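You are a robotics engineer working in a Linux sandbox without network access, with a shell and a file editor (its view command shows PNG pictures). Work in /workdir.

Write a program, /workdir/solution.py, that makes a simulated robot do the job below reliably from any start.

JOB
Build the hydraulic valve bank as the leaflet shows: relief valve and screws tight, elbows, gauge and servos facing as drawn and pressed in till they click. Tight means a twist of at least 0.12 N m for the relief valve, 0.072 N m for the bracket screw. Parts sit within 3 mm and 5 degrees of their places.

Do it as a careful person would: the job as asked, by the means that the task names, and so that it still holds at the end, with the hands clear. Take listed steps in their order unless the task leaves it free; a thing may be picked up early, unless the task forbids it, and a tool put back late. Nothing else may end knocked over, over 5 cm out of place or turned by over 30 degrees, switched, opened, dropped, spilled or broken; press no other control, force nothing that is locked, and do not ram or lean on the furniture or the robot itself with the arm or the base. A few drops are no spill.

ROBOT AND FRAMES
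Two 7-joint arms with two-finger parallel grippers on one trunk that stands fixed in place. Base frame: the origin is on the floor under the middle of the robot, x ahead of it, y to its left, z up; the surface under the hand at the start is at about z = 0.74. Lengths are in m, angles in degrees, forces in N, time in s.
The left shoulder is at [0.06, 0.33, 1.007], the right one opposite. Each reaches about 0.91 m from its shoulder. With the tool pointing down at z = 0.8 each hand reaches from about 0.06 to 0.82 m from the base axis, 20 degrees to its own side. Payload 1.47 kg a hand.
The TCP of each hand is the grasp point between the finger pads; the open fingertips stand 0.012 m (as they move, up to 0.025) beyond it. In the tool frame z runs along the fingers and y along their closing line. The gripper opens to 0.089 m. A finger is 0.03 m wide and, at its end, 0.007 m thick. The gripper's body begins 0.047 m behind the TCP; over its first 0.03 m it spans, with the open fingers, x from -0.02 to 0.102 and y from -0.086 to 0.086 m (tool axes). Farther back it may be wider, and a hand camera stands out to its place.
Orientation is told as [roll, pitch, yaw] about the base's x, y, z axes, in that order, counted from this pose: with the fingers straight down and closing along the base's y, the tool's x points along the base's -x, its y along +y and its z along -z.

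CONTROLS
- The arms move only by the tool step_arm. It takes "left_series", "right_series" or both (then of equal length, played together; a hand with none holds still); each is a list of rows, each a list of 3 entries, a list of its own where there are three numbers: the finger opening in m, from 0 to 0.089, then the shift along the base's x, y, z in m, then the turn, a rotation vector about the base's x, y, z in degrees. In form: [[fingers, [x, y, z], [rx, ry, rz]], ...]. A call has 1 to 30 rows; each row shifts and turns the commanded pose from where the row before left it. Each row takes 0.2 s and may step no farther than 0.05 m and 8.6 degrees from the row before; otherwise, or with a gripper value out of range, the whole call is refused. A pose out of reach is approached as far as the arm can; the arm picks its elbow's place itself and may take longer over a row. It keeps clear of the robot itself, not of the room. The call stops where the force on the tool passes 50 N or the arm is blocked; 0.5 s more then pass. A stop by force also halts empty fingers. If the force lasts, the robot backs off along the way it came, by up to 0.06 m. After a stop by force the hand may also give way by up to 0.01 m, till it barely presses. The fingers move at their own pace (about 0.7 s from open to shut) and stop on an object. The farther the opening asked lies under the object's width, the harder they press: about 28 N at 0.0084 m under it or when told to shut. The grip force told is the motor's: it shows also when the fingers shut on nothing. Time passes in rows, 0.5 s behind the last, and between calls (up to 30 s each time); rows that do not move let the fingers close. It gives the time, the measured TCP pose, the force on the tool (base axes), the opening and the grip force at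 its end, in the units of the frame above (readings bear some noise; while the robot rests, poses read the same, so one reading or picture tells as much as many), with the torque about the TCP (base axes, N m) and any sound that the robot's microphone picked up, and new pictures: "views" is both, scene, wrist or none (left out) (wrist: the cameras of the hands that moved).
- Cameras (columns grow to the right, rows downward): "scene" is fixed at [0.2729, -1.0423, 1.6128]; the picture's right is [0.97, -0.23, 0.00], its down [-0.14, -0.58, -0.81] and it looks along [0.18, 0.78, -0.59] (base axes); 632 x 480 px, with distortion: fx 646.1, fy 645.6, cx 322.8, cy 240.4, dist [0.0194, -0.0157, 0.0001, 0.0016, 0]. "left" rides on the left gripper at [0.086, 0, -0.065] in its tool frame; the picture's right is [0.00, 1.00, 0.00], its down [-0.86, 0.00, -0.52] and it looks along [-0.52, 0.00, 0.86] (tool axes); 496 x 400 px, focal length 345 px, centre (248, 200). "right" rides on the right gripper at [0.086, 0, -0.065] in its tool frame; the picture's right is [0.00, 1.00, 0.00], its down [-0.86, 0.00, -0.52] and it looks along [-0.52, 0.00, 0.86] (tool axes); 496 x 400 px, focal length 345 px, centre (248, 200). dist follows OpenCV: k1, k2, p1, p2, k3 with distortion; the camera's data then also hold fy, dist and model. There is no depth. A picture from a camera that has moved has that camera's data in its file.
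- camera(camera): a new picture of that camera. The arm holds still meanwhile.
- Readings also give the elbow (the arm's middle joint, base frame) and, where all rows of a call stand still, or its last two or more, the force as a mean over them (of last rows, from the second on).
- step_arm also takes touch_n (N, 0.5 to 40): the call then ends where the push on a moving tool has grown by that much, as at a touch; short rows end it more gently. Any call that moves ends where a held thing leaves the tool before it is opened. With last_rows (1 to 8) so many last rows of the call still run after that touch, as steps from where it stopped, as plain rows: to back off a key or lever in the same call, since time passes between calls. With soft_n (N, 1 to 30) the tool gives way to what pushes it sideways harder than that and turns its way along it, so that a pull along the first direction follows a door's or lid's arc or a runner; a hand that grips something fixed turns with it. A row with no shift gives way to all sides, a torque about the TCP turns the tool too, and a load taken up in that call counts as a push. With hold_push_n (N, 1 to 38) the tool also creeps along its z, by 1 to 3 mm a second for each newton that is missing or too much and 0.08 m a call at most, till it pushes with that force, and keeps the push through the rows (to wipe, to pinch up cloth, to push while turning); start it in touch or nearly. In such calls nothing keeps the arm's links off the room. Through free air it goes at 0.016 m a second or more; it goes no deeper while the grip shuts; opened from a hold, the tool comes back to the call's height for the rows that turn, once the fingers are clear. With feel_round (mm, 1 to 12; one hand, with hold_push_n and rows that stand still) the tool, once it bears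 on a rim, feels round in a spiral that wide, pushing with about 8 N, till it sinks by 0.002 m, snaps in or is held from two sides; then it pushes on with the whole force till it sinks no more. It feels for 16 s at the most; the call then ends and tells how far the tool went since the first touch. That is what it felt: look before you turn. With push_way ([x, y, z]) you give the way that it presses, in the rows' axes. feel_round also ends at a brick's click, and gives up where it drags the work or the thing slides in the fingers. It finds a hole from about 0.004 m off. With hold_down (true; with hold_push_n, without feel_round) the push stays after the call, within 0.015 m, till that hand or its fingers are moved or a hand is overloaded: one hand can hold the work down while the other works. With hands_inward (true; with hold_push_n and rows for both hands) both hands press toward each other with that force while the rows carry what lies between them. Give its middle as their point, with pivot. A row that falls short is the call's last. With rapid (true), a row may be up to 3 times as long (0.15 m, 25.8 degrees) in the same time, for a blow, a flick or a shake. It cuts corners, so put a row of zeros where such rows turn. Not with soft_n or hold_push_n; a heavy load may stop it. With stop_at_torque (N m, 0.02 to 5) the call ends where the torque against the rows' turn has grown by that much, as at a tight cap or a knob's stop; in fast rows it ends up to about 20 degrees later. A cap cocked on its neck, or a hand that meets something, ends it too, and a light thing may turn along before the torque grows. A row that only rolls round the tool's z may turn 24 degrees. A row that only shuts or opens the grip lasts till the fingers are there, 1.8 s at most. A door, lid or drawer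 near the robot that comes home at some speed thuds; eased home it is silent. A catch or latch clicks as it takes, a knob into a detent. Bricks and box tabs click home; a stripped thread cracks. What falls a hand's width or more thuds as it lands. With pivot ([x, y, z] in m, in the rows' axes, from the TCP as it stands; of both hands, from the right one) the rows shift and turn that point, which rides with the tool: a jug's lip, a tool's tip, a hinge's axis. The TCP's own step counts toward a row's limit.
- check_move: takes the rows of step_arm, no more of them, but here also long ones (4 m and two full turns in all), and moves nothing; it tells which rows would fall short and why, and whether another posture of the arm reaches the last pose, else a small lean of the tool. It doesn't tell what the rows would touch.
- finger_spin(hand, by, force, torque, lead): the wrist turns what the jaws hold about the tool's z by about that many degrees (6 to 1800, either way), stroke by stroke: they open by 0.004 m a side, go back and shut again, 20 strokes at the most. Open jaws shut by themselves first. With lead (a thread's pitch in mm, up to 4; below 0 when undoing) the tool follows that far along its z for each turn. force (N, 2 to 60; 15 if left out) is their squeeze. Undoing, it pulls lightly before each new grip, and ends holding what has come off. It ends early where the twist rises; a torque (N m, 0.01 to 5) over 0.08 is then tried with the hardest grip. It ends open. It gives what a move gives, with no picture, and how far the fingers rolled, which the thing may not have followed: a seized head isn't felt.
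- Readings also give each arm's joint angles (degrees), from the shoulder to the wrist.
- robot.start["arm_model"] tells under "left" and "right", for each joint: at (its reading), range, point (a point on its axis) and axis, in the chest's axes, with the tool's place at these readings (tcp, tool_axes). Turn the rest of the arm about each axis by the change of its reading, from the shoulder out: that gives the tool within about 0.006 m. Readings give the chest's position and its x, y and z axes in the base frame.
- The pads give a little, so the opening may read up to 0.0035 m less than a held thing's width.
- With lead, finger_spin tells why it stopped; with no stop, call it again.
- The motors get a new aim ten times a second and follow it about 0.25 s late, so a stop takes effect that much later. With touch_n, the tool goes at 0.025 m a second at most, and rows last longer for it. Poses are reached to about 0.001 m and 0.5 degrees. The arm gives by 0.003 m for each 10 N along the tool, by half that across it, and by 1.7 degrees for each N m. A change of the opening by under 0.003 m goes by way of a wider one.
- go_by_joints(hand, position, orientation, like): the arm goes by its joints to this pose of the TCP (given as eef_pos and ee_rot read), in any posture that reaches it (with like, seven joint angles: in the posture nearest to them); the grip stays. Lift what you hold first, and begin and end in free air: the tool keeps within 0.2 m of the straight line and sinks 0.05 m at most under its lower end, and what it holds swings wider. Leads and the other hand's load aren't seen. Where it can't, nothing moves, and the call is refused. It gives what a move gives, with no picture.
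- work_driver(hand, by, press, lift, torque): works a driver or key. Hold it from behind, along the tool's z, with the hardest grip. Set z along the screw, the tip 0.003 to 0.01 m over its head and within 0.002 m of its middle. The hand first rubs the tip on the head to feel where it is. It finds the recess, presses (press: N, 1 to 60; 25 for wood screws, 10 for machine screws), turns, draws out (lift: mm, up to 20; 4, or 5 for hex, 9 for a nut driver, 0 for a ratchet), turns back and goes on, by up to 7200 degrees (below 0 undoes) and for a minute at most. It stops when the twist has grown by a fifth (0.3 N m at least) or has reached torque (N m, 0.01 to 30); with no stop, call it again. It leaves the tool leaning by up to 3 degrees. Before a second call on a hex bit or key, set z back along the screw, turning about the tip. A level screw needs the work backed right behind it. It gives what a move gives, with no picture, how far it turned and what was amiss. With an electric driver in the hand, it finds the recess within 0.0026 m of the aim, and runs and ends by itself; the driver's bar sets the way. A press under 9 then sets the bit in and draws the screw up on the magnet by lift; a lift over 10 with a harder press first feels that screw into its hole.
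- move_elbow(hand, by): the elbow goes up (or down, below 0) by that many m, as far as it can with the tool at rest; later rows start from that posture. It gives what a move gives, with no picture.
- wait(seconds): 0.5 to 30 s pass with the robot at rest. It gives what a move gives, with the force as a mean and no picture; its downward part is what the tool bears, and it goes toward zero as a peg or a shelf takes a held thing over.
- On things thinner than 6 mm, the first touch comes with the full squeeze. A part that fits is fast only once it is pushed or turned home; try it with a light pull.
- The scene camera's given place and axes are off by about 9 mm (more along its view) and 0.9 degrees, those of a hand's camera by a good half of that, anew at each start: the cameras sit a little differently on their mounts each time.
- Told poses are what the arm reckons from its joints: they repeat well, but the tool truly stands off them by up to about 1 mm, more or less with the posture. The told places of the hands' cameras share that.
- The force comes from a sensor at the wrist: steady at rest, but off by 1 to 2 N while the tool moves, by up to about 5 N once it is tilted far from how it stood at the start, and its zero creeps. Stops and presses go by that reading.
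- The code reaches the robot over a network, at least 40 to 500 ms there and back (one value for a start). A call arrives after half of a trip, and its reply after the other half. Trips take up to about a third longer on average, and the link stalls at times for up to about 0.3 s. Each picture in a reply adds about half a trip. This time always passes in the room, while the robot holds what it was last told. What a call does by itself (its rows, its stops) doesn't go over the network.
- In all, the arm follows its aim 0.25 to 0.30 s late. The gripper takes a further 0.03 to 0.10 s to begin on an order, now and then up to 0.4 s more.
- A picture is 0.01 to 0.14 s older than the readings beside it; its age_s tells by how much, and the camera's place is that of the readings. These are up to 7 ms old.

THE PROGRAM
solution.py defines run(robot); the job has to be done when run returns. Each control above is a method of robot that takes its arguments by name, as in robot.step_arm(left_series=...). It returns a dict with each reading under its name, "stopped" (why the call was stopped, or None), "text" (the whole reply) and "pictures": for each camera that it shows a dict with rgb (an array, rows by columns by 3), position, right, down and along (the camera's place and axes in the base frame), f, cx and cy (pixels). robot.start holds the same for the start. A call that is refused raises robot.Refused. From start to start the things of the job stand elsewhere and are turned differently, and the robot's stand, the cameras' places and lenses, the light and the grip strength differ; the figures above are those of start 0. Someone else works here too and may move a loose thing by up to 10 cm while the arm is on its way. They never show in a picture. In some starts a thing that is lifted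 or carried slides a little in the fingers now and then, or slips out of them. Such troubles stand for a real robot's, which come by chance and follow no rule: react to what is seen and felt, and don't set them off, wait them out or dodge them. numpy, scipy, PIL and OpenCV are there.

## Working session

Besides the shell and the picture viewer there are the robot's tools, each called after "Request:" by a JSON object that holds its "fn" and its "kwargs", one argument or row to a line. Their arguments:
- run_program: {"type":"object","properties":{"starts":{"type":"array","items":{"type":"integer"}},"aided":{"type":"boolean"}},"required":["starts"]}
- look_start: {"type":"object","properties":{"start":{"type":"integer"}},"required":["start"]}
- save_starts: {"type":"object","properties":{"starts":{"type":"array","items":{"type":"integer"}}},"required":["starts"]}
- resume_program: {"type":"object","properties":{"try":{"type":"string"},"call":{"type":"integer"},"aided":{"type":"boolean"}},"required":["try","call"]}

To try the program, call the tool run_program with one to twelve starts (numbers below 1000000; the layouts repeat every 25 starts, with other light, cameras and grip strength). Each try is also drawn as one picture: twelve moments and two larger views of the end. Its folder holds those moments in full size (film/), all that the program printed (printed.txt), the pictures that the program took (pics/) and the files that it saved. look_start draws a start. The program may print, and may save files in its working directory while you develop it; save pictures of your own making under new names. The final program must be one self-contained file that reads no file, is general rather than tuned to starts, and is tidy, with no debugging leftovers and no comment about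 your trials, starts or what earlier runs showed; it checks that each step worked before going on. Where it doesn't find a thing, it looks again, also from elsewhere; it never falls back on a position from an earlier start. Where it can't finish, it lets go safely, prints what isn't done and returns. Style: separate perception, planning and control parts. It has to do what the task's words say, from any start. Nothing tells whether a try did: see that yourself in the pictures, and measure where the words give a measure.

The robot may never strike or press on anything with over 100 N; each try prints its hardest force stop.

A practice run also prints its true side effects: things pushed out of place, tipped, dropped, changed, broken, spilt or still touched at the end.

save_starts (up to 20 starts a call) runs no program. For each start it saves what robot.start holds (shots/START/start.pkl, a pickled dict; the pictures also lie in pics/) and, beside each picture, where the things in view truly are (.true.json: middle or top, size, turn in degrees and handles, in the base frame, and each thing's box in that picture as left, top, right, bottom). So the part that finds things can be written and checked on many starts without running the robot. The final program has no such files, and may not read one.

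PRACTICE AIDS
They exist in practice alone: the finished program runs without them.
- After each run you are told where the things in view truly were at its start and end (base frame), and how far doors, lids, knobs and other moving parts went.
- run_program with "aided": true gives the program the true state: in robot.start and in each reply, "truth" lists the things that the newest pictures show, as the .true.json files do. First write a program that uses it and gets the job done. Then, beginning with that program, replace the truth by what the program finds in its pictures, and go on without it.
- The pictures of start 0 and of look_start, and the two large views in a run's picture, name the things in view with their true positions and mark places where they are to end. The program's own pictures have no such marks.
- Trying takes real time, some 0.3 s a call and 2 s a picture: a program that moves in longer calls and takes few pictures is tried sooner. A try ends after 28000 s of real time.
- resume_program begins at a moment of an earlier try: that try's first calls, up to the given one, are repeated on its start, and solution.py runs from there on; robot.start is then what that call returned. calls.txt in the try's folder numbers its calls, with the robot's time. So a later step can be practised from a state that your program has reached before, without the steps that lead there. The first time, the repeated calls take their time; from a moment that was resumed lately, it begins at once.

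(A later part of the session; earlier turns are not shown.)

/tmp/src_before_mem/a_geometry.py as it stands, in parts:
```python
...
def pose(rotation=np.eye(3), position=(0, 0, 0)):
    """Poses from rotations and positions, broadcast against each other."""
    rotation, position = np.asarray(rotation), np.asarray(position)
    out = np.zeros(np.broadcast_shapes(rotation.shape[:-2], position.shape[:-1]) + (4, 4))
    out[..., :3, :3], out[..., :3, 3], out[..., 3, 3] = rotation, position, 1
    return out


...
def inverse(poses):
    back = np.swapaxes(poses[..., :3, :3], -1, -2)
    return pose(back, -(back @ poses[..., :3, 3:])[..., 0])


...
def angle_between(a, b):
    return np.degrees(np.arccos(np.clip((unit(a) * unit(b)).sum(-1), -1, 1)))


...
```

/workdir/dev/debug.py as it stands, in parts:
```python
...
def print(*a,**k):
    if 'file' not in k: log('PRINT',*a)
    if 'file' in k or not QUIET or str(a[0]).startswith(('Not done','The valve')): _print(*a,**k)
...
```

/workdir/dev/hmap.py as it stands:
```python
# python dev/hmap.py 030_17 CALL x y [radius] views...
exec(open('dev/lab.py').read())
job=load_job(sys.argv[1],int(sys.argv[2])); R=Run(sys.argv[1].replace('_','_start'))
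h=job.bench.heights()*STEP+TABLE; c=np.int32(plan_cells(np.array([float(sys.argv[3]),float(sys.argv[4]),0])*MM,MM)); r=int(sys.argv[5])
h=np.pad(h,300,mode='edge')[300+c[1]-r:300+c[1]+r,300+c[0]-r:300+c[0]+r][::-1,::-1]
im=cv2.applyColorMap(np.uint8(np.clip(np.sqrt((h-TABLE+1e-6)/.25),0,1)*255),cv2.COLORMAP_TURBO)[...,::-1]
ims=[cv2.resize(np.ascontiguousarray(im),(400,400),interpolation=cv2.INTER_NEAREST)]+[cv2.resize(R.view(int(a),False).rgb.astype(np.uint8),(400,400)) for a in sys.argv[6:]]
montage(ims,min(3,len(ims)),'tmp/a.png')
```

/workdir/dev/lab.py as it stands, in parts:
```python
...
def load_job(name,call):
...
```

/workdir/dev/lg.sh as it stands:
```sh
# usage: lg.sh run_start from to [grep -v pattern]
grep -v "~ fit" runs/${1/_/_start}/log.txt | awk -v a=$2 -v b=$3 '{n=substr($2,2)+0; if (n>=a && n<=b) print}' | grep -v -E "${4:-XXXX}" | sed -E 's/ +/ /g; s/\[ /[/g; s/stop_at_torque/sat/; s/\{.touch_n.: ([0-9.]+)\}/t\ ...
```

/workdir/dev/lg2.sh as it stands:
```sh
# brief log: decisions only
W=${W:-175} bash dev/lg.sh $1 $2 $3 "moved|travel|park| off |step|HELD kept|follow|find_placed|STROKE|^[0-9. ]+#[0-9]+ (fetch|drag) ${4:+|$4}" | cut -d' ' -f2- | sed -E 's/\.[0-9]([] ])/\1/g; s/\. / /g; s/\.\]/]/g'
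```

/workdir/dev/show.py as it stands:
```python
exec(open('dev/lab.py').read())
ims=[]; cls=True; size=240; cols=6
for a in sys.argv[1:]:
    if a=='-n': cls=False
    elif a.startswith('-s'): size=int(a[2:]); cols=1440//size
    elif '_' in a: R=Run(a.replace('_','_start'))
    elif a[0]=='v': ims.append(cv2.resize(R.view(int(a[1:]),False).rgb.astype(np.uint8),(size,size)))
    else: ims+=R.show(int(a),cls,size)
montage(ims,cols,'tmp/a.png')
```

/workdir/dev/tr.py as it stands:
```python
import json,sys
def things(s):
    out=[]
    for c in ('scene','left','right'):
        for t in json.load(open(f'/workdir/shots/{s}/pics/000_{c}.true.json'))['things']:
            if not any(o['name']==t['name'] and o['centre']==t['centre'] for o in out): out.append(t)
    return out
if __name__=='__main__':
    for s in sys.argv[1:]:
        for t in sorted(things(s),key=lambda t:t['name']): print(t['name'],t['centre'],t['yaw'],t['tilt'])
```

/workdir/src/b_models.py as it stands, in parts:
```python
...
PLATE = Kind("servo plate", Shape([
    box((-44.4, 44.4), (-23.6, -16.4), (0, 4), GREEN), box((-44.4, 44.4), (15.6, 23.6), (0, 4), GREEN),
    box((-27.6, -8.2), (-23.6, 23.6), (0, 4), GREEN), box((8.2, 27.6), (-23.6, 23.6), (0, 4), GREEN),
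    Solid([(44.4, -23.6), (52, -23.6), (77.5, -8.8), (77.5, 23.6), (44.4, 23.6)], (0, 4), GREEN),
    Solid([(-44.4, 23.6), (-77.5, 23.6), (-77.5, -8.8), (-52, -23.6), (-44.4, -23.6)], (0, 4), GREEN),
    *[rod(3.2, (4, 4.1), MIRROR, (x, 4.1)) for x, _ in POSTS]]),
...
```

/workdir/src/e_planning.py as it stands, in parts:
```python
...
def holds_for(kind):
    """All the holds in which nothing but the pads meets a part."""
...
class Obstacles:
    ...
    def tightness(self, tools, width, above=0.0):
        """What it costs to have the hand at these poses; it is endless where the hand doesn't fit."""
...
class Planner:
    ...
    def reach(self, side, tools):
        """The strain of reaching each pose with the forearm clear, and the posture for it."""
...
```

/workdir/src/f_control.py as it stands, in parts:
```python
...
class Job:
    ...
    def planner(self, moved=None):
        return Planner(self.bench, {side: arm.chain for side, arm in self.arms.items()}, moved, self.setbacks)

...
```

```bash
cd /workdir; W=190 bash dev/lg.sh 045_48 856 870 "moved|park" | head -30;  grep "~ fit" runs/045_start48/log.txt | awk '{n=substr($2,2)+0; if (n>=856 && n<=870) print}' | cut -c1-200; python dev/show.py 045_48 -s360 v859 v861 v868 v870 v873 v879 v881 v891
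```

```text
1408.1 #856 ~ follow 191 (v856) valve block m0.89 [604. 12.5 761.1] yaw-3.0 up[0 0 100] e[0.5 -0. ] tyaw-3.0
1408.1 #856 ~ seated 192 (v856) bracket screw m0.66 [673.9 58.9 797.5] yaw-2.9 up[0 0 100] e[0.9 -0.1 -0.5] tyaw6.0 tilt0
1408.1 #856 off [0.4 -0.1 -0.4]
1408.1 #856 = find_placed -0.1586 
1408.1 #856 fill servo 3
1408.1 #856 examine servo m0.66 [752.3 331.1 753.5] yaw-86.4 up[-1 -41 91] e[1.8 0.2 -0.2] tyaw-87.0 tilt28
1408.1 #856 travel left [719.1 311.2 810.5] tilt31 q[12 36 -10 104 -39 19 69] 0.06
1413.2 #859 travel left [748.2 327.9 823.4] tilt0 q[0 54 0 60 0 66 30] 0.06
1416.4 #861 = search () [4s]
1416.4 #861 look_for servo
1416.4 #861 travel left [765.1 337.7 943.4] tilt16 q[2 39 -1 71 -9 57 36] 0.06
1421.9 #863 travel left [633. 331.2 904.3] tilt56 q[0 17 0 143 0 -36 0] 0.06
1425.2 #865 = search (servo m0.74 [751.9 330.6 753.5] yaw-86.3 up[0 -41 91] e[1.4 -0.3 -0.2] tyaw-87.0 tilt28) [7s]
1425.2 #865 examine servo m0.74 [751.9 330.6 753.5] yaw-86.3 up[0 -41 91] e[1.4 -0.3 -0.2] tyaw-87.0 tilt28
1425.2 #865 travel left [713.3 330.7 810.5] tilt31 q[0 33 0 113 0 3 0] 0.06
1433.9 #867 travel left [750.1 336.3 823.5] tilt0 q[0 54 0 59 0 67 -61] 0.06
1437.7 #870 = search (servo m0.57 [752.3 330.8 752.5] yaw92.6 up[3 -28 96] e[-0.7 -0.3 -1.1] tyaw-87.0 tilt28) [3s]
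1437.7 #870 fetch servo m0.57 [752.3 330.8 752.5] yaw92.6 up[3 -28 96] e[-0.7 -0.3 -1.1] tyaw-87.0 tilt28 servo 3
1437.7 #870 = grasp (left [746.2 329.5 789.8] tilt37 q[6 41 -7 107 -3 -4 8], hold w15 slant20 [-17.3 0. 33.6]) 
1437.7 #870 travel left [719.5 327.2 855.9] tilt37 q[8 29 -8 115 -4 0 8] 0.0147
1416.4 #861     ~ fit 193 (v859, v861) servo m0.40 [753.3 329.2 761.3] yaw96.0 up[   0    0 -100] e[ 1.3 -1.8  0.7] tyaw-87.0 tilt28
1425.2 #865     ~ fit 194 (v863, v865) servo m0.74 [751.9 330.6 753.5] yaw-86.3 up[  0 -41  91] e[ 1.4 -0.3 -0.2] tyaw-87.0 tilt28
1437.7 #870     ~ fit 195 (v867, v870) servo m0.57 [752.3 330.8 752.5] yaw92.6 up[  3 -28  96] e[-0.7 -0.3 -1.1] tyaw-87.0 tilt28Traceback (most recent call last):
  File "/workdir/dev/show.py", line 7, in <module>
    elif a[0]=='v': ims.append(cv2.resize(R.view(int(a[1:]),False).rgb.astype(np.uint8),(size,size)))
                                          ~~~~~~^^^^^^^^^^^^^^^^^^
  File "<string>", line 52, in view
KeyError: 868
```

View /workdir/tmp/a.png

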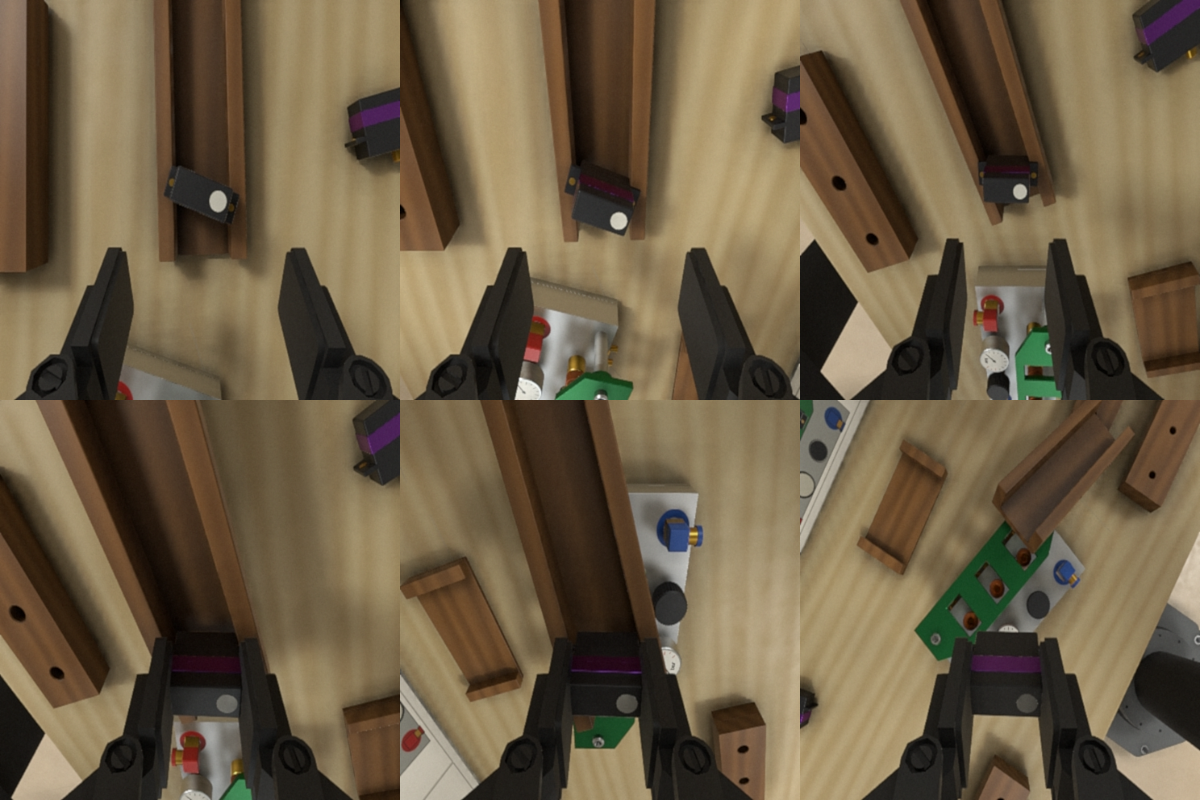

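```bash
cd /workdir; python dev/show.py 045_48 -s360 v859 v861 v867 v870 v873 v879 v881 v891
```

```text
(no output)
```

View /workdir/tmp/a.png

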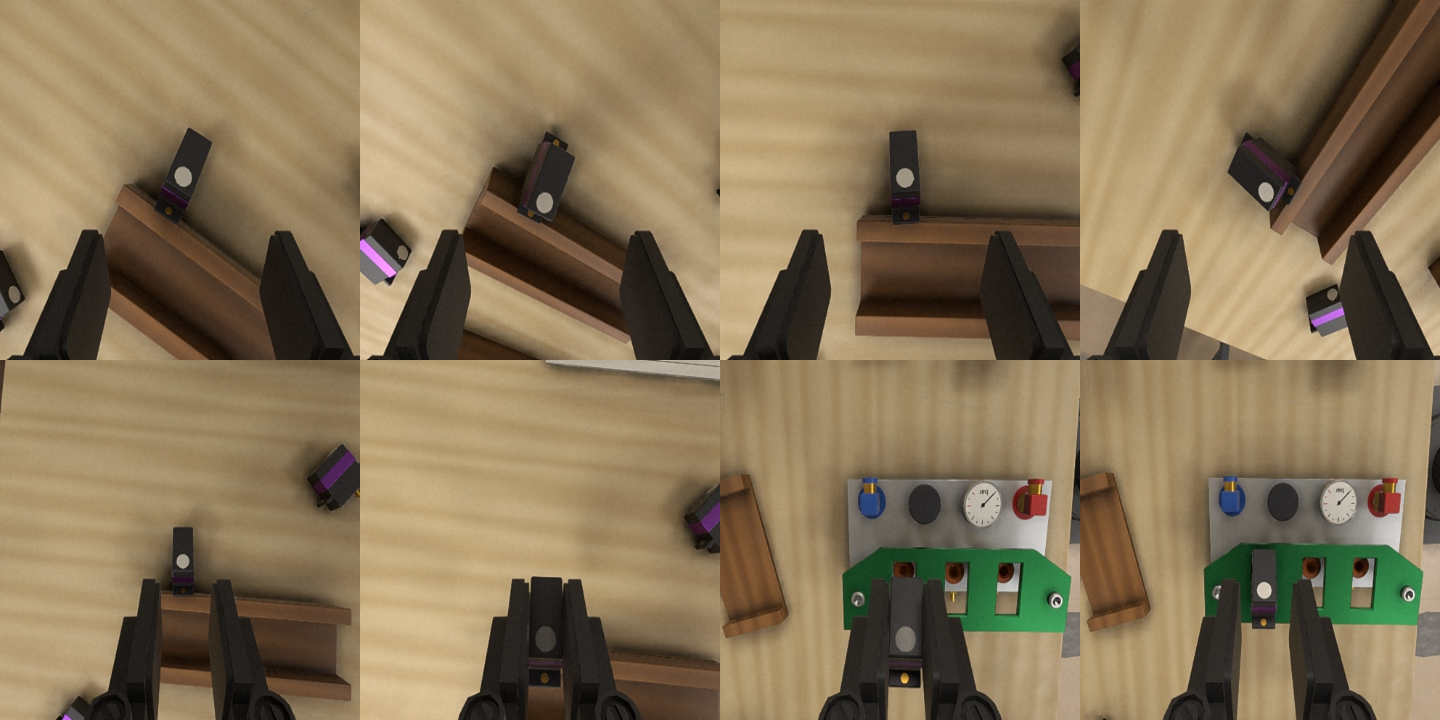

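```bash
cd /workdir; W=190 bash dev/lg.sh 045_25 1031 1090 "moved|park|travel" | head -50;  grep "~ fit" runs/045_start25/log.txt | awk '{n=substr($2,2)+0; if (n>=1031 && n<=1200) print}' | cut -c1-200; W=170 bash dev/lg2.sh 045_25 1090 1200 | head -30
```

```text
2047.1 #1031 ~ follow 207 (v1031) valve block m0.83 [536. -1.9 760.8] yaw-99.1 up[0 0 100] e[0.1 0.6] tyaw-99.0
2047.1 #1031 ~ seated 208 (v1031) bracket screw m0.66 [574.3 -76. 797.1] yaw-99.5 up[0 0 100] e[-0.7 0. -0.9] tyaw-18.0 tilt0
2047.1 #1031 off [-0.1 -0.4 -0.3]
2047.1 #1031 = find_placed 0.4631 
2047.1 #1031 fill servo 3
2047.1 #1031 examine servo m0.64 [655.7 246.7 756.7] yaw-21.6 up[81 9 58] e[1.8 -0.7 0.8] tyaw-14.0 tilt48
2063.3 #1040 = search (servo m0.69 [653.7 248.1 759.1] yaw-18.4 up[74 6 67] e[0.1 0.6 3.5] tyaw-14.0 tilt48) [4s]
2063.3 #1040 fetch servo m0.69 [653.7 248.1 759.1] yaw-18.4 up[74 6 67] e[0.1 0.6 3.5] tyaw-14.0 tilt48 servo 3
2063.3 #1040 = grasp (left [643.1 248.4 794.5] tilt28 q[9 27 -1 126 -1 -1 -7], hold w29 slant20 [-7.5 -0. 36.2]) 
2080.6 #1047 ~ follow 210 (v1047) servo m0.72 [654.3 247. 759. ] yaw-19.6 up[74 6 67] e[0.6 -0.4 3.4] tyaw-14.0 tilt48
2085.4 #1048 . step t6 [642.5 248.8 810.3] f [0.3 0.1 0.1] tz0.03 gap36.4 g0.1 j7 -7.5 
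2088.0 #1049 . step t4 [642.9 247.9 793.9] f [0.5 -0.2 -0.1] tz0.04 gap36.4 g0.0 j7 -7.9 
2089.1 #1050 . step t4 [643.9 247.3 795.1] f [0.4 0. -0.1] tz0.02 gap36.4 g0.0 j7 -7.9 
2092.5 #1053 ~ follow 211 (v1053) servo m0.82 [654.7 246.5 801.2] yaw-19.9 up[75 6 66] e[1. 0.1 1.6] tyaw-14.0 tilt49
2092.5 #1053 HELD SLID [75 6 66] e[1. 0.1 1.6] tyaw-14.0 tilt49
2092.5 #1053 = seating (0, 0) 
2092.5 #1053 insert servo 3 0 0
2099.1 #1057 ~ follow 212 (v1057) servo m0.87 [575.1 -44.8 840.7] yaw-99.6 up[2 0 100] e[0.1 -1.8 1.3] tyaw-95.0 tilt2
2099.1 #1057 HELD kept [0 1 100] e[0.4 -1.8 1.4] tyaw-95.0 tilt2
2099.1 #1057 ~ follow 213 (v1057) valve block m0.88 [535.5 -2.3 761.6] yaw-99.0 up[0 -1 100] e[-0.3 0.3] tyaw-99.0
2102.6 #1058 . step t4 [571. -65.6 849.3] f [0.3 0.2 -0.3] tz0.07 gap30.4 g23.2 j7 -49.8 
2102.6 #1059 ~ follow 214 (v1059) servo m0.75 [574. -44.5 815.5] yaw-99.6 up[1 -1 100] e[0.1 -1.5 0.1] tyaw-95.0 tilt3
2102.6 #1059 HELD kept [0 0 100] e[0.4 -1.5 0.3] tyaw-95.0 tilt3
2102.6 #1059 ~ follow 215 (v1059) valve block m0.88 [535.6 -2.3 760.5] yaw-99.1 up[0 -1 100] e[-0.3 0.2] tyaw-99.0
2104.9 #1060 . step t4 [571. -65.8 843.4] f [0.5 0.1 -0.4] tz0.08 gap30.4 g23.3 j7 -49.2 
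2104.9 #1061 ~ follow 216 (v1061) servo m0.86 [573.8 -44.6 809.6] yaw-98.9 up[1 -1 100] e[-0.1 -1.6 0.2] tyaw-95.0 tilt3
2104.9 #1061 HELD kept [0 0 100] e[0.2 -1.7 0.4] tyaw-95.0 tilt3
2104.9 #1061 ~ follow 217 (v1061) valve block m0.89 [535.8 -2.2 760.5] yaw-99.1 up[0 -1 100] e[-0.1 0.3] tyaw-99.0
2107.1 #1062 . step t4 [571.4 -66.8 840.7] f [0.4 -0.4 0.5] tz0.08 gap30.4 g22.8 j7 -49.2 
2108.2 #1063 . step t4 [571.9 -66.5 841.2] f [0.4 -1.6 0.8] tz0.07 gap30.4 g22.9 j7 -49.3 
2109.9 #1064 . step t3 [572. -66.3 841. ] f [0.9 -2.3 0.9] tz0.03 gap30.4 g22.7 j7 -49.3 stopped in row 4: TOUCH
2111.5 #1065 . step t3 [572.5 -64.9 841.2] f [0.5 -0.1 0.7] tz0.07 gap30.4 g22.5 j7 -49.1 stopped in row 3: TOUCH
2112.6 #1066 . step t4 [572.4 -66.6 843.2] f [0.5 0.1 -0.2] tz0.08 gap30.4 g22.4 j7 -49.6 
2114.7 #1067 . step t3 [572.6 -67.9 839.8] f [0.1 -0.2 0.6] tz0.07 gap30.4 g23.1 j7 -49.5 stopped in row 6: TOUCH
2116.3 #1068 . step t3 [572.8 -67.4 840.3] f [0.4 -0.6 0.6] tz0.07 gap30.4 g23.2 j7 -49.5 stopped in row 4: TOUCH
2117.4 #1069 . step t4 [570.2 -63.6 842. ] f [0.3 0.5 -0.5] tz0.08 gap30.4 g22.9 j7 -49.5 
2119.2 #1070 . step t3 [570.6 -63.7 841.3] f [0.5 0.4 0.6] tz0.09 gap30.4 g22.8 j7 -49.4 stopped in row 4: TOUCH
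2120.9 #1071 . step t3 [570.6 -63.8 841.3] f [0.5 0.4 0.8] tz0.08 gap30.4 g22.9 j7 -49.4 stopped in row 4: TOUCH
2122.1 #1072 . step t4 [570.5 -65.9 842.9] f [0.4 0.1 -0.3] tz0.08 gap30.4 g23.4 j7 -49.0 
2124.0 #1073 . step t3 [570.1 -67.4 840. ] f [0.7 0.1 0.4] tz0.06 gap30.4 g23.2 j7 -48.8 stopped in row 5: TOUCH
2125.6 #1074 . step t3 [570.2 -67.4 840. ] f [0.5 0. 0.6] tz0.07 gap30.4 g22.7 j7 -48.8 stopped in row 3: TOUCH
2126.7 #1075 . step t4 [572.2 -64.1 841.9] f [0.2 -0.2 -0.5] tz0.08 gap30.4 g23.4 j7 -49.3 
2128.3 #1076 . step t3 [572.5 -64.1 841.4] f [0.5 0.2 0.6] tz0.07 gap30.4 g23.1 j7 -49.3 stopped in row 4: TOUCH
2129.8 #1077 . step t3 [572.5 -64.2 841.4] f [0.6 0.4 0.6] tz0.07 gap30.4 g23.2 j7 -49.3 stopped in row 3: TOUCH
2130.9 #1078 . step t4 [570.3 -66. 843.4] f [0.3 0.4 -0.4] tz0.07 gap30.4 g22.4 j7 -49.1 
2132.9 #1079 . step t3 [570. -66.7 840.3] f [0.3 -0.3 0.4] tz0.06 gap30.4 g22.7 j7 -49.0 stopped in row 5: TOUCH
2134.6 #1080 . step t3 [570.6 -66.8 840.5] f [0.2 -0.5 0.6] tz0.05 gap30.4 g23.0 j7 -49.1 stopped in row 4: TOUCH
2135.8 #1081 . step t4 [571.2 -65.6 842.1] f [0.3 0.2 -0.3] tz0.08 gap30.4 g23.0 j7 -49.2 
2137.7 #1082 . step t3 [571.9 -67.9 839.3] f [0. -2. -0.4] tz0.04 gap30.4 g22.8 j7 -49.3 stopped in row 5: TOUCH
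2139.4 #1083 . step t3 [571.7 -67.6 839.3] f [0.2 -0.8 0.2] tz0.03 gap30.4 g22.7 j7 -49.2 stopped in row 4: TOUCH
2063.3 #1040    ~ fit 209 (v1035, v1040) servo m0.69 [653.7 248.1 759.1] yaw-18.4 up[74  6 67] e[0.1 0.6 3.5] tyaw-14.0 tilt48
#1114 PRINT servo 3: the servo 3 did not go in
#1114 = seating (0, 0) 
#1114 insert servo 3 0 0
#1173 PRINT servo 3: the servo 3 did not go in
#1173 lay_down servo 3
#1173 PRINT servo 3: there is no room to put the servo down
#1173 lay_down servo 3
#1173 PRINT servo 3: there is no room to put the servo down
#1173 lay_down servo 3
#1173 PRINT servo 3: there is no room to put the servo down
#1173 lay_down servo 3
#1173 PRINT servo 3: there is no room to put the servo down
#1173 lay_down servo 3
#1173 PRINT servo 3: there is no room to put the servo down
#1173 lay_down servo 3
#1173 PRINT servo 3: there is no room to put the servo down
#1173 lay_down servo 3
#1173 PRINT servo 3: there is no room to put the servo down
#1173 lay_down servo 3
#1173 PRINT servo 3: there is no room to put the servo down
#1173 lay_down servo 3
#1173 PRINT servo 3: there is no room to put the servo down
#1173 lay_down servo 3
#1173 PRINT servo 3: there is no room to put the servo down
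#1173 lay_down servo 3
#1173 PRINT servo 3: there is no room to put the servo down
#1173 lay_down servo 3
#1173 PRINT servo 3: there is no room to put the servo down
#1173 lay_down servo 3
#1173 PRINT servo 3: there is no room to put the servo down
```

```bash
cd /workdir; n=$(grep -m1 "fill servo plate" runs/045_start44/log.txt | awk '{print substr($2,2)}'); W=190 bash dev/lg.sh 045_44 $n 700 "moved|park" | head -50;  grep "~ fit" runs/045_start44/log.txt | grep plate | cut -c1-200 | head
```

```text
 972.2 #611 ~ follow 154 (v611) valve block m0.93 [682.8 7.5 760.3] yaw86.1 up[0 -1 100] e[0.4 -0.5] tyaw86.0
 972.2 #611 ~ seated 155 (v611) gauge m0.95 [680.9 -13.4 760.8] yaw88.8 up[0 0 100] e[-0.1 -0.4 -0.2] tyaw85.0 tilt0
 972.2 #611 off [-0. 0.4 0.4]
 972.2 #611 = find_placed 0.7486 
 972.2 #611 fill servo plate
 972.2 #611 look_for servo plate
 972.2 #611 survey
 972.2 #611 travel right [411.7 -322.6 1019.9] tilt31 q[1 -50 0 160 0 39 0] 0.082
 977.7 #615 travel right [419.1 -74.9 1019.9] tilt31 q[35 -28 0 147 0 30 0] 0.082
 979.3 #617 travel right [635.3 -68.3 1019.9] tilt31 q[24 10 0 109 0 30 0] 0.082
 981.8 #619 travel right [631.7 -322.3 1019.9] tilt31 q[1 -1 0 122 0 28 0] 0.082
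 983.4 #621 travel right [634.9 -576. 1019.9] tilt31 q[-23 8 0 110 0 30 0] 0.082
 985.0 #623 travel right [497.2 -129.2 1172.4] tilt56 q[25 -33 0 141 0 15 0] 0.082
 986.9 #625 travel right [477.3 -493.9 1172.4] tilt56 q[-21 -40 0 146 0 18 0] 0.082
 989.5 #627 travel right [178.4 -664. 1019.9] tilt31 q[-129 -31 35 132 -141 -50 138] 0.082
 994.1 #630 travel right [341.1 -566. 1049.9] tilt31 q[-40 -46 0 153 0 42 0] 0.082
 999.4 #633 travel left [412. 373.4 1019.9] tilt31 q[-8 -49 1 159 1 38 -1] 0.082
 999.4 #633 travel right [369.6 -594. 1049.9] tilt31 q[-40 -37 0 148 0 38 0] 0.06
1005.4 #638 travel left [416.9 128. 1019.9] tilt31 q[28 -35 1 152 2 32 -1] 0.082
1007.8 #640 travel left [634.1 121.9 1019.9] tilt31 q[20 6 0 114 0 29 0] 0.082
1009.6 #642 travel left [631.8 375.1 1019.9] tilt31 q[-4 -1 0 122 0 28 0] 0.082
1011.1 #644 travel left [636.2 629.8 1019.9] tilt31 q[-25 13 -2 104 1 31 -1] 0.082
1012.9 #646 travel left [497.5 186.4 1172.4] tilt56 q[22 -38 -4 144 -7 17 5] 0.082
1014.8 #648 travel left [477.1 551.1 1172.4] tilt56 q[-27 -35 -1 143 -2 16 1] 0.082
1016.8 #650 travel left [179.9 720. 1019.9] tilt31 q[17 -90 -50 144 -83 95 54] 0.082
1020.1 #652 travel left [343.7 619.7 1049.9] tilt31 q[-41 -37 -4 148 -4 38 3] 0.082
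1023.5 #655 examine servo plate m0.85 [807. -32.4 754. ] yaw-99.2 up[0 0 100] e[1. -0.4 2.1] tyaw-99.0 tilt0
1023.5 #655 travel left [772.4 -12.4 867. ] tilt31 q[23 52 3 68 0 29 -6] 0.06
1044.8 #659 travel left [735. 9.2 839.7] tilt56 q[15 49 11 100 -3 -24 -8] 0.06
1047.7 #661 = search (servo plate m0.52 [807. -32.4 753.9] yaw-99.1 up[0 0 100] e[0.9 -0.4 2. ] tyaw-99.0 tilt0) 
1047.7 #661 fetch servo plate m0.52 [807. -32.4 753.9] yaw-99.1 up[0 0 100] e[0.9 -0.4 2. ] tyaw-99.0 tilt0 servo plate
1047.7 #661 = grasp None 
1047.7 #661 = dragging None 
1047.7 #661 = grasp (right [804.7 -61.5 778.8] tilt20 q[15 74 6 37 4 51 -31], hold w62 slant20 [12.3 -19. 30.9] ROUGH) 
1047.7 #661 travel right [793.8 -72.4 851.1] tilt20 q[14 61 7 49 5 53 -31] 0.062
1047.7 #661 travel left [369.6 594. 1049.9] tilt31 q[-38 -37 -3 148 -3 38 2] 0.06
1066.0 #668 ~ follow 169 (v668) servo plate m0.98 [806.5 -32.2 753.8] yaw-99.1 up[0 0 100] e[0.5 -0.2 1.9] tyaw-99.0 tilt0
1070.0 #669 . step t6 [804.5 -61.8 794.5] f [0.3 0.9 0. ] tz-0.02 gap68.8 g0.0 j7 -30.6 
1072.2 #670 . step t4 [804.4 -60.7 778.7] f [0.2 1. 0.1] tz-0.03 gap68.8 g0.1 j7 -30.8 
1073.0 #671 . step t4 [804.4 -61.3 779.1] f [0.2 1. 0.5] tz-0.03 gap68.8 g0.0 j7 -31.4 
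1078.4 #674 PRINT servo plate: the fingers did not shut squarely on the part
1078.4 #674 examine servo plate m0.52 [806.5 -32.2 753.8] yaw-99.1 up[0 0 100] e[0.5 -0.2 1.9] tyaw-99.0 tilt0
1078.4 #674 travel right [786.5 -66.8 866.8] tilt31 q[12 54 5 62 25 45 -61] 0.06
1081.5 #677 travel right [734.5 -73.8 839.5] tilt56 q[10 46 5 105 -25 -27 10] 0.06
1088.2 #682 = search (servo plate m0.73 [843.8 -56.7 747.8] yaw-109.7 up[0 -34 94] e[0.4 0.1 1.8] tyaw-110.0 tilt20) 
1088.2 #682 examine servo plate m0.73 [843.8 -56.7 747.8] yaw-109.7 up[0 -34 94] e[0.4 0.1 1.8] tyaw-110.0 tilt20
1088.2 #682 travel right [809.8 -77. 860.7] tilt31 q[16 53 3 67 9 30 -20] 0.06
1092.4 #684 travel right [772.4 -98.5 833.4] tilt56 q[2 52 10 95 -35 -22 14] 0.06
1099.6 #689 = search (servo plate m0.68 [844.3 -56.8 747.9] yaw-109.7 up[0 -34 94] e[0.9 -0.1 1.9] tyaw-110.0 tilt20) 
1099.6 #689 fetch servo plate m0.68 [844.3 -56.8 747.9] yaw-109.7 up[0 -34 94] e[0.9 -0.1 1.9] tyaw-110.0 tilt20 servo plate
1023.5 #655     ~ fit 160 (v619, v625) servo plate m0.85 [807.  -32.4 754. ] yaw-99.2 up[  0   0 100] e[ 1.  -0.4  2.1] tyaw-99.0 tilt0
1047.7 #661     ~ fit 167 (v661, v659) servo plate m0.52 [807.  -32.4 753.9] yaw-99.1 up[  0   0 100] e[ 0.9 -0.4  2. ] tyaw-99.0 tilt0
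1047.7 #661     ~ fit 168 (v659, v661) servo plate m0.52 [807.  -32.4 753.9] yaw-99.1 up[  0   0 100] e[ 1.  -0.4  2. ] tyaw-99.0 tilt0
1088.2 #682     ~ fit 170 (v677, v682) servo plate m0.73 [843.8 -56.7 747.8] yaw-109.7 up[  0 -34  94] e[0.4 0.1 1.8] tyaw-110.0 tilt20
1099.6 #689     ~ fit 171 (v684, v689) servo plate m0.68 [844.3 -56.8 747.9] yaw-109.7 up[  0 -34  94] e[ 0.9 -0.1  1.9] tyaw-110.0 tilt20
1109.0 #693     ~ fit 172 (v691, v693) servo plate m0.69 [844.1 -57.3 747.9] yaw-109.7 up[  0 -34  94] e[ 0.8 -0.6  1.8] tyaw-110.0 tilt20
1116.7 #697     ~ fit 173 (v695, v697) servo plate m0.67 [844.3 -57.3 748.9] yaw-109.6 up[  1 -34  94] e[ 1.  -0.5  2.8] tyaw-110.0 tilt20
1138.2 #707     ~ fit 174 (v702, v707) servo plate m0.66 [844.  -56.8 748. ] yaw-109.7 up[  0 -33  94] e[ 0.6 -0.1  2. ] tyaw-110.0 tilt20
1158.6 #717     ~ fit 175 (v712, v717) servo plate m0.64 [844.3 -56.7 748. ] yaw-109.7 up[  0 -34  94] e[1.  0.1 1.9] tyaw-110.0 tilt20
1180.4 #727     ~ fit 176 (v722, v727) servo plate m0.68 [844.1 -56.8 747.7] yaw-109.7 up[  0 -33  94] e[0.8 0.  1.6] tyaw-110.0 tilt20
```

```bash
cd /workdir; cat > tmp/t1.py <<'E'
exec(open('dev/lab.py').read())
job=load_job('045_44',661)
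part=[t for t in job.bench.loose if t.kind is PLATE][0]
pl=job.planner(part)
holds=holds_for(PLATE)
print(len(holds))
import collections
print(collections.Counter((round(h.width*1000),round(angle_between(h.tool[:3,2],-Z))) for h in holds))
tools=part.pose@np.array([h.tool for h in holds])
for h,t in zip(holds,tools):
    ti=pl.obstacles.tightness(t[None],h.width)[0]
    r=[pl.reach(s,t[None])[0][0] for s in ('left','right')]
    if np.isfinite(min(r)): print(round(h.width*1000),round(angle_between(t[:3,2],-Z)),(inverse(h.tool)[:3,3]*1000).round(1),ti,np.round(r,1), (t[:3,3]*1000).round(0))
E
python tmp/t1.py; python dev/hmap.py 045_44 661 807 -32 110; python dev/show.py 045_44 -s360 v659 v661 v668 v677; cp tmp/a.png tmp/b.png;  python dev/hmap.py 045_44 661 807 -32 110
```

```text
524
Counter({(47, 10): 40, (47, 20): 40, (47, 25): 40, (47, 30): 40, (47, 40): 40, (47, 50): 40, (47, 65): 40, (47, 90): 40, (47, 115): 40, (47, 130): 40, (47, 150): 40, (47, 0): 20, (47, 180): 20, (55, 25): 10, (55, 30): 10, (55, 150): 10, (55, 40): 6, (55, 20): 4, (55, 50): 2, (55, 130): 2})
55 30 [-11.7  -0.   18.7] inf [inf 0.2] [808. -33. 776.]
55 30 [-13.2  -0.   19.2] inf [inf 0.3] [809. -33. 777.]
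55 30 [-13.7  -0.   20.2] inf [inf 0.3] [809. -33. 778.]
55 30 [-13.9  -0.   21.2] inf [inf 0.3] [808. -33. 779.]
55 40 [-13.5  -0.   19. ] inf [0.1 0.1] [805. -32. 777.]
55 40 [-14.  -0.  20.] inf [0.1 0.1] [805. -32. 778.]
55 40 [-14.2  -0.   21. ] inf [0.1 0.1] [804. -32. 779.]
55 50 [-14.5  -0.   20.9] inf [0.2 0.2] [800. -31. 778.]
55 30 [11.7 -0.  18.7] inf [inf 0.2] [808. -33. 776.]
```

View /workdir/tmp/b.png

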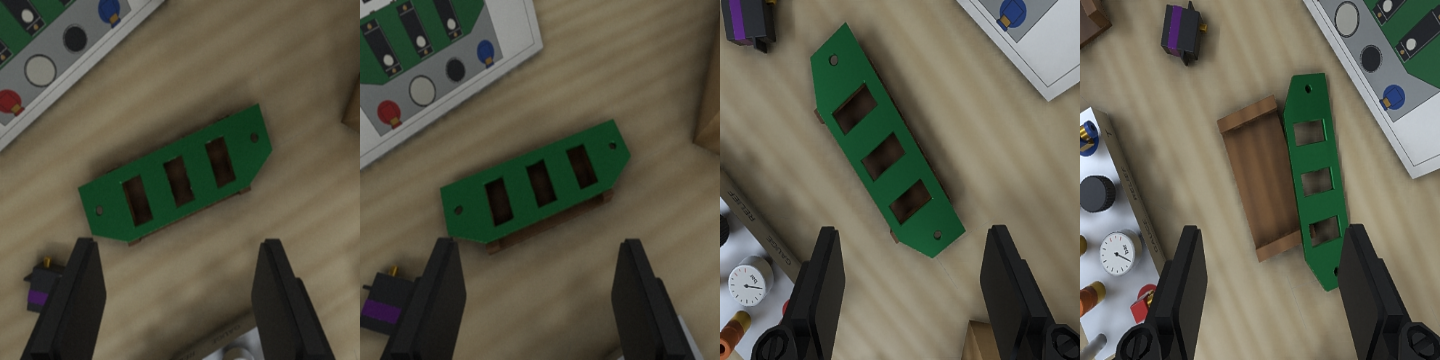

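View /workdir/tmp/a.png

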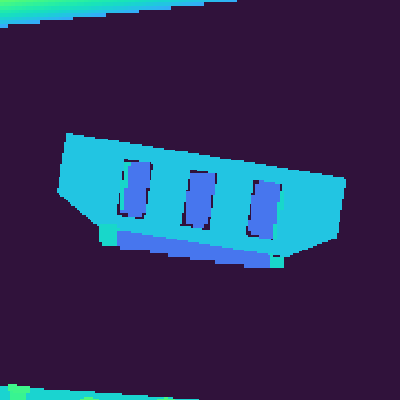

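```bash
cd /workdir; sed -n 118,344p src/c_views.py
```

```text
        def misses(mount):
            return np.concatenate([((project(view, points, mount) - found) * out).sum(1)
                                   for view, points, found, out in measured] + [mount[3:] * 120])

        shifts = np.array(list(itertools.product(np.arange(-15, 16) * MM, repeat=3)))
        contrast = 0
        for view in views:
            grey = np.log(cv2.GaussianBlur(view.rgb.mean(2), (0, 0), 1.5) + 10)
            points, _, out = edges(view, np.zeros(6))
            pixels = project(view, points - shifts[:, None], np.zeros(6))
            contrast += np.clip(sample(grey, pixels + 3 * out) - sample(grey, pixels - 3 * out), -0.5, 0.5).sum(1)
        self.mount = np.r_[shifts[contrast.argmax()], 0, 0, 0]
        for reach in (5, 3, 2.5):
            measured = [measure(view, reach) for view in views]
            self.mount = least_squares(misses, self.mount, x_scale=MM, loss="soft_l1", f_scale=0.4).x


class View:
    """One picture of a hand camera. Depths are counted along the camera's axis."""

    def __init__(self, camera, picture, tool, gap):
        self.camera, self.tool, self.gap = camera, tool, gap
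        self.rgb = np.asarray(picture["rgb"], np.uint8)
        self.told_axes = np.transpose([picture["right"], picture["down"], picture["along"]])
        self.focal, self.centre = picture["f"], np.array([picture["cx"], picture["cy"]]) - 0.5
        self.size = np.array(self.rgb.shape[1::-1])

    def develop(self):
        """Places the view by the camera's calibration, and gives each pixel its row in a table of tints."""
        self.eye = apply(self.tool, CAMERA_PLACE + self.camera.mount[:3])
        self.axes = self.told_axes @ Rotation.from_rotvec(self.camera.mount[3:]).as_matrix()
        self.free = np.pad(np.full(self.size[::-1] - 4, FAR, np.float32), 2)
        self.free = self.behind(Shape(finger_solids(self.gap)), self.tool).free
        tints = self.tints().reshape(-1, 3)
        _, first, rows = np.unique(np.rint(tints / TINT_STEPS) @ [1, 1e3, 1e6], return_index=True, return_inverse=True)
        self.rows = rows.reshape(self.size[::-1]).astype(np.min_scalar_type(len(first)))
        odds, materials = material_odds(tints[first])
        # The last row is for pixels that are explained already.
        self.odds = np.vstack([odds, np.r_[np.full(MIRROR, -SUREST / 2), 0]]).astype(np.float16)
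        self.materials = np.uint8(np.r_[materials, MIRROR])
        self.yellow = np.r_[tints[first, 1] - tints[first, 0] > -0.05, False]
        return self

    def tints(self):
        """The colour of each pixel, reckoned against the bench nearby."""
        def spread(image):
            small = cv2.resize(image, None, fx=0.125, fy=0.125, interpolation=cv2.INTER_AREA)
            return cv2.resize(cv2.GaussianBlur(small, (0, 0), 4), tuple(self.size))

        rgb = cv2.GaussianBlur(np.float32(self.rgb), (0, 0), 0.6)
        colour = log_colour(rgb, self.camera.bench)
        like_bench = np.exp(-(colour[..., 0] / 0.06) ** 2 - (colour[..., 1] / 0.1) ** 2) * (self.free == FAR)
        level = rgb[..., 1] / self.camera.bench[1]
        usual = ((like_bench * level).sum() + 500) / (like_bench.sum() + 500)
        light = (spread(like_bench * level) + 0.03 * usual) / (spread(like_bench) + 0.03)
        return log_colour(rgb, self.camera.bench * np.float32(np.maximum(light, 0.75 * usual))[..., None])

    def copy(self):
        view = copy.copy(self)
        view.rows = self.rows.copy()
        return view

    def shows(self, materials):
        return np.isin(self.materials, materials)[self.rows]

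    def chance(self, colour):
        return (1 / (1 + np.exp(-1.5 * np.float32(self.odds[:, colour]))))[self.rows]

    def odds_at(self, pixels, colours):
        return self.odds[lookup(self.rows, pixels), colours]

    def project(self, points):
        local = (points - self.eye) @ self.axes
        depth = np.maximum(local[..., 2], 1e-3)
        return local[..., :2] / depth[..., None] * self.focal + self.centre, depth

    def rays(self, pixels):
        return (pixels - self.centre) / self.focal @ self.axes[:, :2].T + self.axes[:, 2]

    def on_plane(self, pixels, height):
        rays = self.rays(pixels)
        return self.eye + rays * ((height - self.eye[2]) / np.minimum(rays[..., 2], -1e-3))[..., None]

    def sees(self, points):
        pixels, depth = self.project(points)
        return depth < lookup(self.free, pixels)

    def cast(self, shape, where, pixels):
        rays = self.rays(pixels.reshape(-1, 2)) @ where[:3, :3]
        depth, colour = shape.cast(apply(inverse(where), self.eye), rays)
        return depth.reshape(pixels.shape[:-1]), colour.reshape(pixels.shape[:-1])

    def frame(self, shape, where):
        """The corners of the pixel box round a body."""
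        pixels = self.project(apply(where, shape.corners))[0]
        return np.clip([pixels.min(0) - 2, pixels.max(0) + 3], 0, self.size).astype(int)

    def behind(self, shape, where):
        """This view with all that a body hides left out."""
        view = copy.copy(self)
        (left, top), (right, bottom) = self.frame(shape, where)
        if right > left and bottom > top:
            depth = self.cast(shape, where, np.mgrid[left:right:2, top:bottom:2].T + 0.5)[0]
            depth = cv2.erode(np.minimum(depth, FAR).repeat(2, 0).repeat(2, 1), np.ones((3, 3)))[:bottom - top, :right - left]
            view.free = self.free.copy()
            view.free[top:bottom, left:right] = np.minimum(self.free[top:bottom, left:right], depth)
        return view

    def drawing(self, shape, where, border):
        """A body's colours in the pixels round it, and those pixels."""
        low, high = self.frame(shape, where)
        (left, top), (right, bottom) = np.maximum(low - border, 0), np.minimum(high + border, self.size)
        stride = 1 + (right - left) * (bottom - top) // 15000
        depth, colour = (layer.repeat(stride, 0).repeat(stride, 1)[:bottom - top, :right - left] for layer in
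                         self.cast(shape, where, np.mgrid[left:right:stride, top:bottom:stride].T + (stride - 1) / 2))
        return colour, np.s_[top:bottom, left:right]

    def surroundings(self, shape, where):
        """The materials that show just outside a body's outline."""
        width = int(np.clip(2.5 * MM * self.focal / self.project(apply(where, shape.middle))[1], 3, 8))
        colour, window = self.drawing(shape, where, width)
        apart = cv2.distanceTransform(np.uint8(colour == NOTHING), cv2.DIST_L2, 3)
        return self.materials[self.rows[window]][(apart > width / 3) & (apart <= width) & (self.free[window] == FAR)]

    def paint_out(self, shape, where):
        """Makes the pixels that a body explains count for nothing else."""
        colour, window = self.drawing(shape, where, 5)
        shown = self.materials[self.rows[window]]
        for own in np.unique(colour[colour != NOTHING]):
            near = cv2.dilate(np.uint8(colour == own), np.ones((9, 9))) > 0
            self.rows[window][near & ((shown == own) | (shown >= DARK))] = len(self.materials) - 1

    def match(self, shape, where, shifts=np.zeros((1, 3)), grain=20):
        """For each shift of a body, the summed odds of its colours and the area in sight, in square mm."""
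        middle = apply(where, shape.middle)
        centre, distance = self.project(middle)
        pixels = self.project(apply(where, shape.corners))[0]
        (left, top), (right, bottom) = pixels.min(0), pixels.max(0)
        step = np.sqrt((right - left) * (bottom - top)) / grain
        pixels = np.mgrid[left + step / 2:right:step, top + step / 2:bottom:step].reshape(2, -1).T
        depth, colour = self.cast(shape, where, pixels)
        telling = (colour != NOTHING) & (colour != MIRROR)
        moved, farther = self.project(middle + shifts)
        pixels = pixels[telling] + (moved - centre)[:, None]
        seen = depth[telling] + (farther - distance)[:, None] < lookup(self.free, pixels)
        area = (step * distance / self.focal / MM) ** 2
        return (self.odds_at(pixels, colour[telling]) * seen).sum(1, np.float32) * area, seen.sum(1) * area

    def edge_offsets(self, shape, where, reach):
        """Points on a body's outlines, their normals in the picture, and how far off the picture has them.

        With a reach (pixels) the materials' odds tell; without, the nearest step in colour does.
        """
        distance = self.project(apply(where, shape.middle))[1]
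        spacing = max(2.5 * distance / self.focal, shape.radius / 14)
        points, ways = shape.outline(apply(inverse(where), self.eye), spacing)
        points, ways = apply(where, points), ways @ where[:3, :3].T
        pixels, depth = self.project(points)
        normals = unit(self.project(points + 1e-4 * ways)[0] - pixels)[:, ::-1] * [1, -1]
        beside = pixels[:, None] + np.array([[-0.5], [0.5]]) * normals[:, None]
        nearest, colours = self.cast(shape, where, beside)
        keep = (colours[:, 0] != colours[:, 1]) & (nearest.min(1) > depth - 4.5 * MM)
        keep &= lookup(self.free, pixels[:, None] + np.array([[-2], [2]]) * normals[:, None]).min(1) > depth - 2 * MM
        points, pixels, normals, depth = points[keep], pixels[keep], normals[keep], depth[keep]
        if not len(points):
            return points, normals, depth, depth

        def line(steps):
            return pixels[:, None] + steps[:, None] * normals[:, None]

        if reach:
            stride = max(1, reach / 4)
            steps = np.arange(-4, 5)
            colours = self.cast(shape, where, line(np.arange(-8.5, 9) * stride))[1]
            colours[colours == NOTHING] = MIRROR
            spots = line(np.arange(-4.5, 5) * stride)
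            seen = lookup(self.free, spots) > depth[:, None] - 2 * MM
            score = np.transpose([(self.odds_at(spots, colours[:, 4 - k:14 - k]) * seen).sum(1, np.float32) for k in steps])
            chance = np.exp((score - score.max(1, keepdims=True)) / 2)
            chance /= chance.sum(1, keepdims=True)
            offset = chance @ steps
            doubt = chance @ steps ** 2 - offset ** 2
            return points, normals, offset * stride, np.clip(1 / (doubt + 0.5) - 0.14, 0, None) / stride ** 2
        steps = np.arange(-2.5, 2.6, 0.5)
        profile = sample(self.rgb, line(np.arange(-3, 3.1, 0.5)))
        slopes = profile[:, 2:] - profile[:, :-2]
        slope = (slopes * unit(slopes[:, 3:-3].sum(1))[:, None]).sum(2)
        peak = (slope * np.exp(-(steps / 3) ** 2)).max(1)
        chance = np.clip(slope * np.exp(-(steps / 4) ** 2) - 0.55 * peak[:, None], 1e-9, None)
        return points, normals, chance @ steps / chance.sum(1), 3 * peak ** 2 / (peak ** 2 + 200)


def refine(shape, where, views, play, axes=np.eye(3), reaches=(6, 4, 4, 0, 0, 0)):
    """Draws a body's outlines onto the pictures.

    `play` tells how far it may be off along the columns of `axes` (mm) and about them (degrees).
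    """
    stiffness = 1 / np.r_[np.multiply(play[:3], MM), np.radians(play[3:])] ** 2
    total = np.zeros(6)
    for reach in reaches:
        pivot = apply(where, shape.middle)
        rows, offsets, weights = [], [], []
        for view in views:
            points, normals, offset, weight = view.edge_offsets(shape, where, reach)
            pixels, depth = view.project(points)
            slant = -((pixels - view.centre) * normals).sum(1)
            pull = np.c_[normals * view.focal, slant] @ view.axes.T / depth[:, None]
            rows.append(np.c_[pull @ axes, np.cross(points - pivot, pull) @ axes])
            offsets.append(offset)
            weights.append(weight * 0.25)
        rows, offsets, weights = np.vstack(rows), np.concatenate(offsets), np.concatenate(weights)
        step, trust = np.zeros(6), 1
        for _ in range(4):
            weighted = rows.T * weights * trust
            step = np.linalg.solve(weighted @ rows + np.diag(stiffness), weighted @ offsets - stiffness * total)
            trust = 1 / (1 + ((rows @ step - offsets) / (reach / 3 or 0.6)) ** 2)
        total += step
        rotation = Rotation.from_rotvec(axes @ step[3:]).as_matrix()
        where = pose(rotation, pivot + axes @ step[:3] - rotation @ pivot) @ where
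    return where


def search(shape, poses, views, shifts, keep):
    """The poses, each at its best shift, that explain the pictures best."""
    scores = np.array([sum(view.match(shape, where, shifts)[0] for view in views) for where in poses])
    return [shifted(poses[i], shifts[scores[i].argmax()]) for i in np.argsort(-scores.max(1))[:keep]]
```

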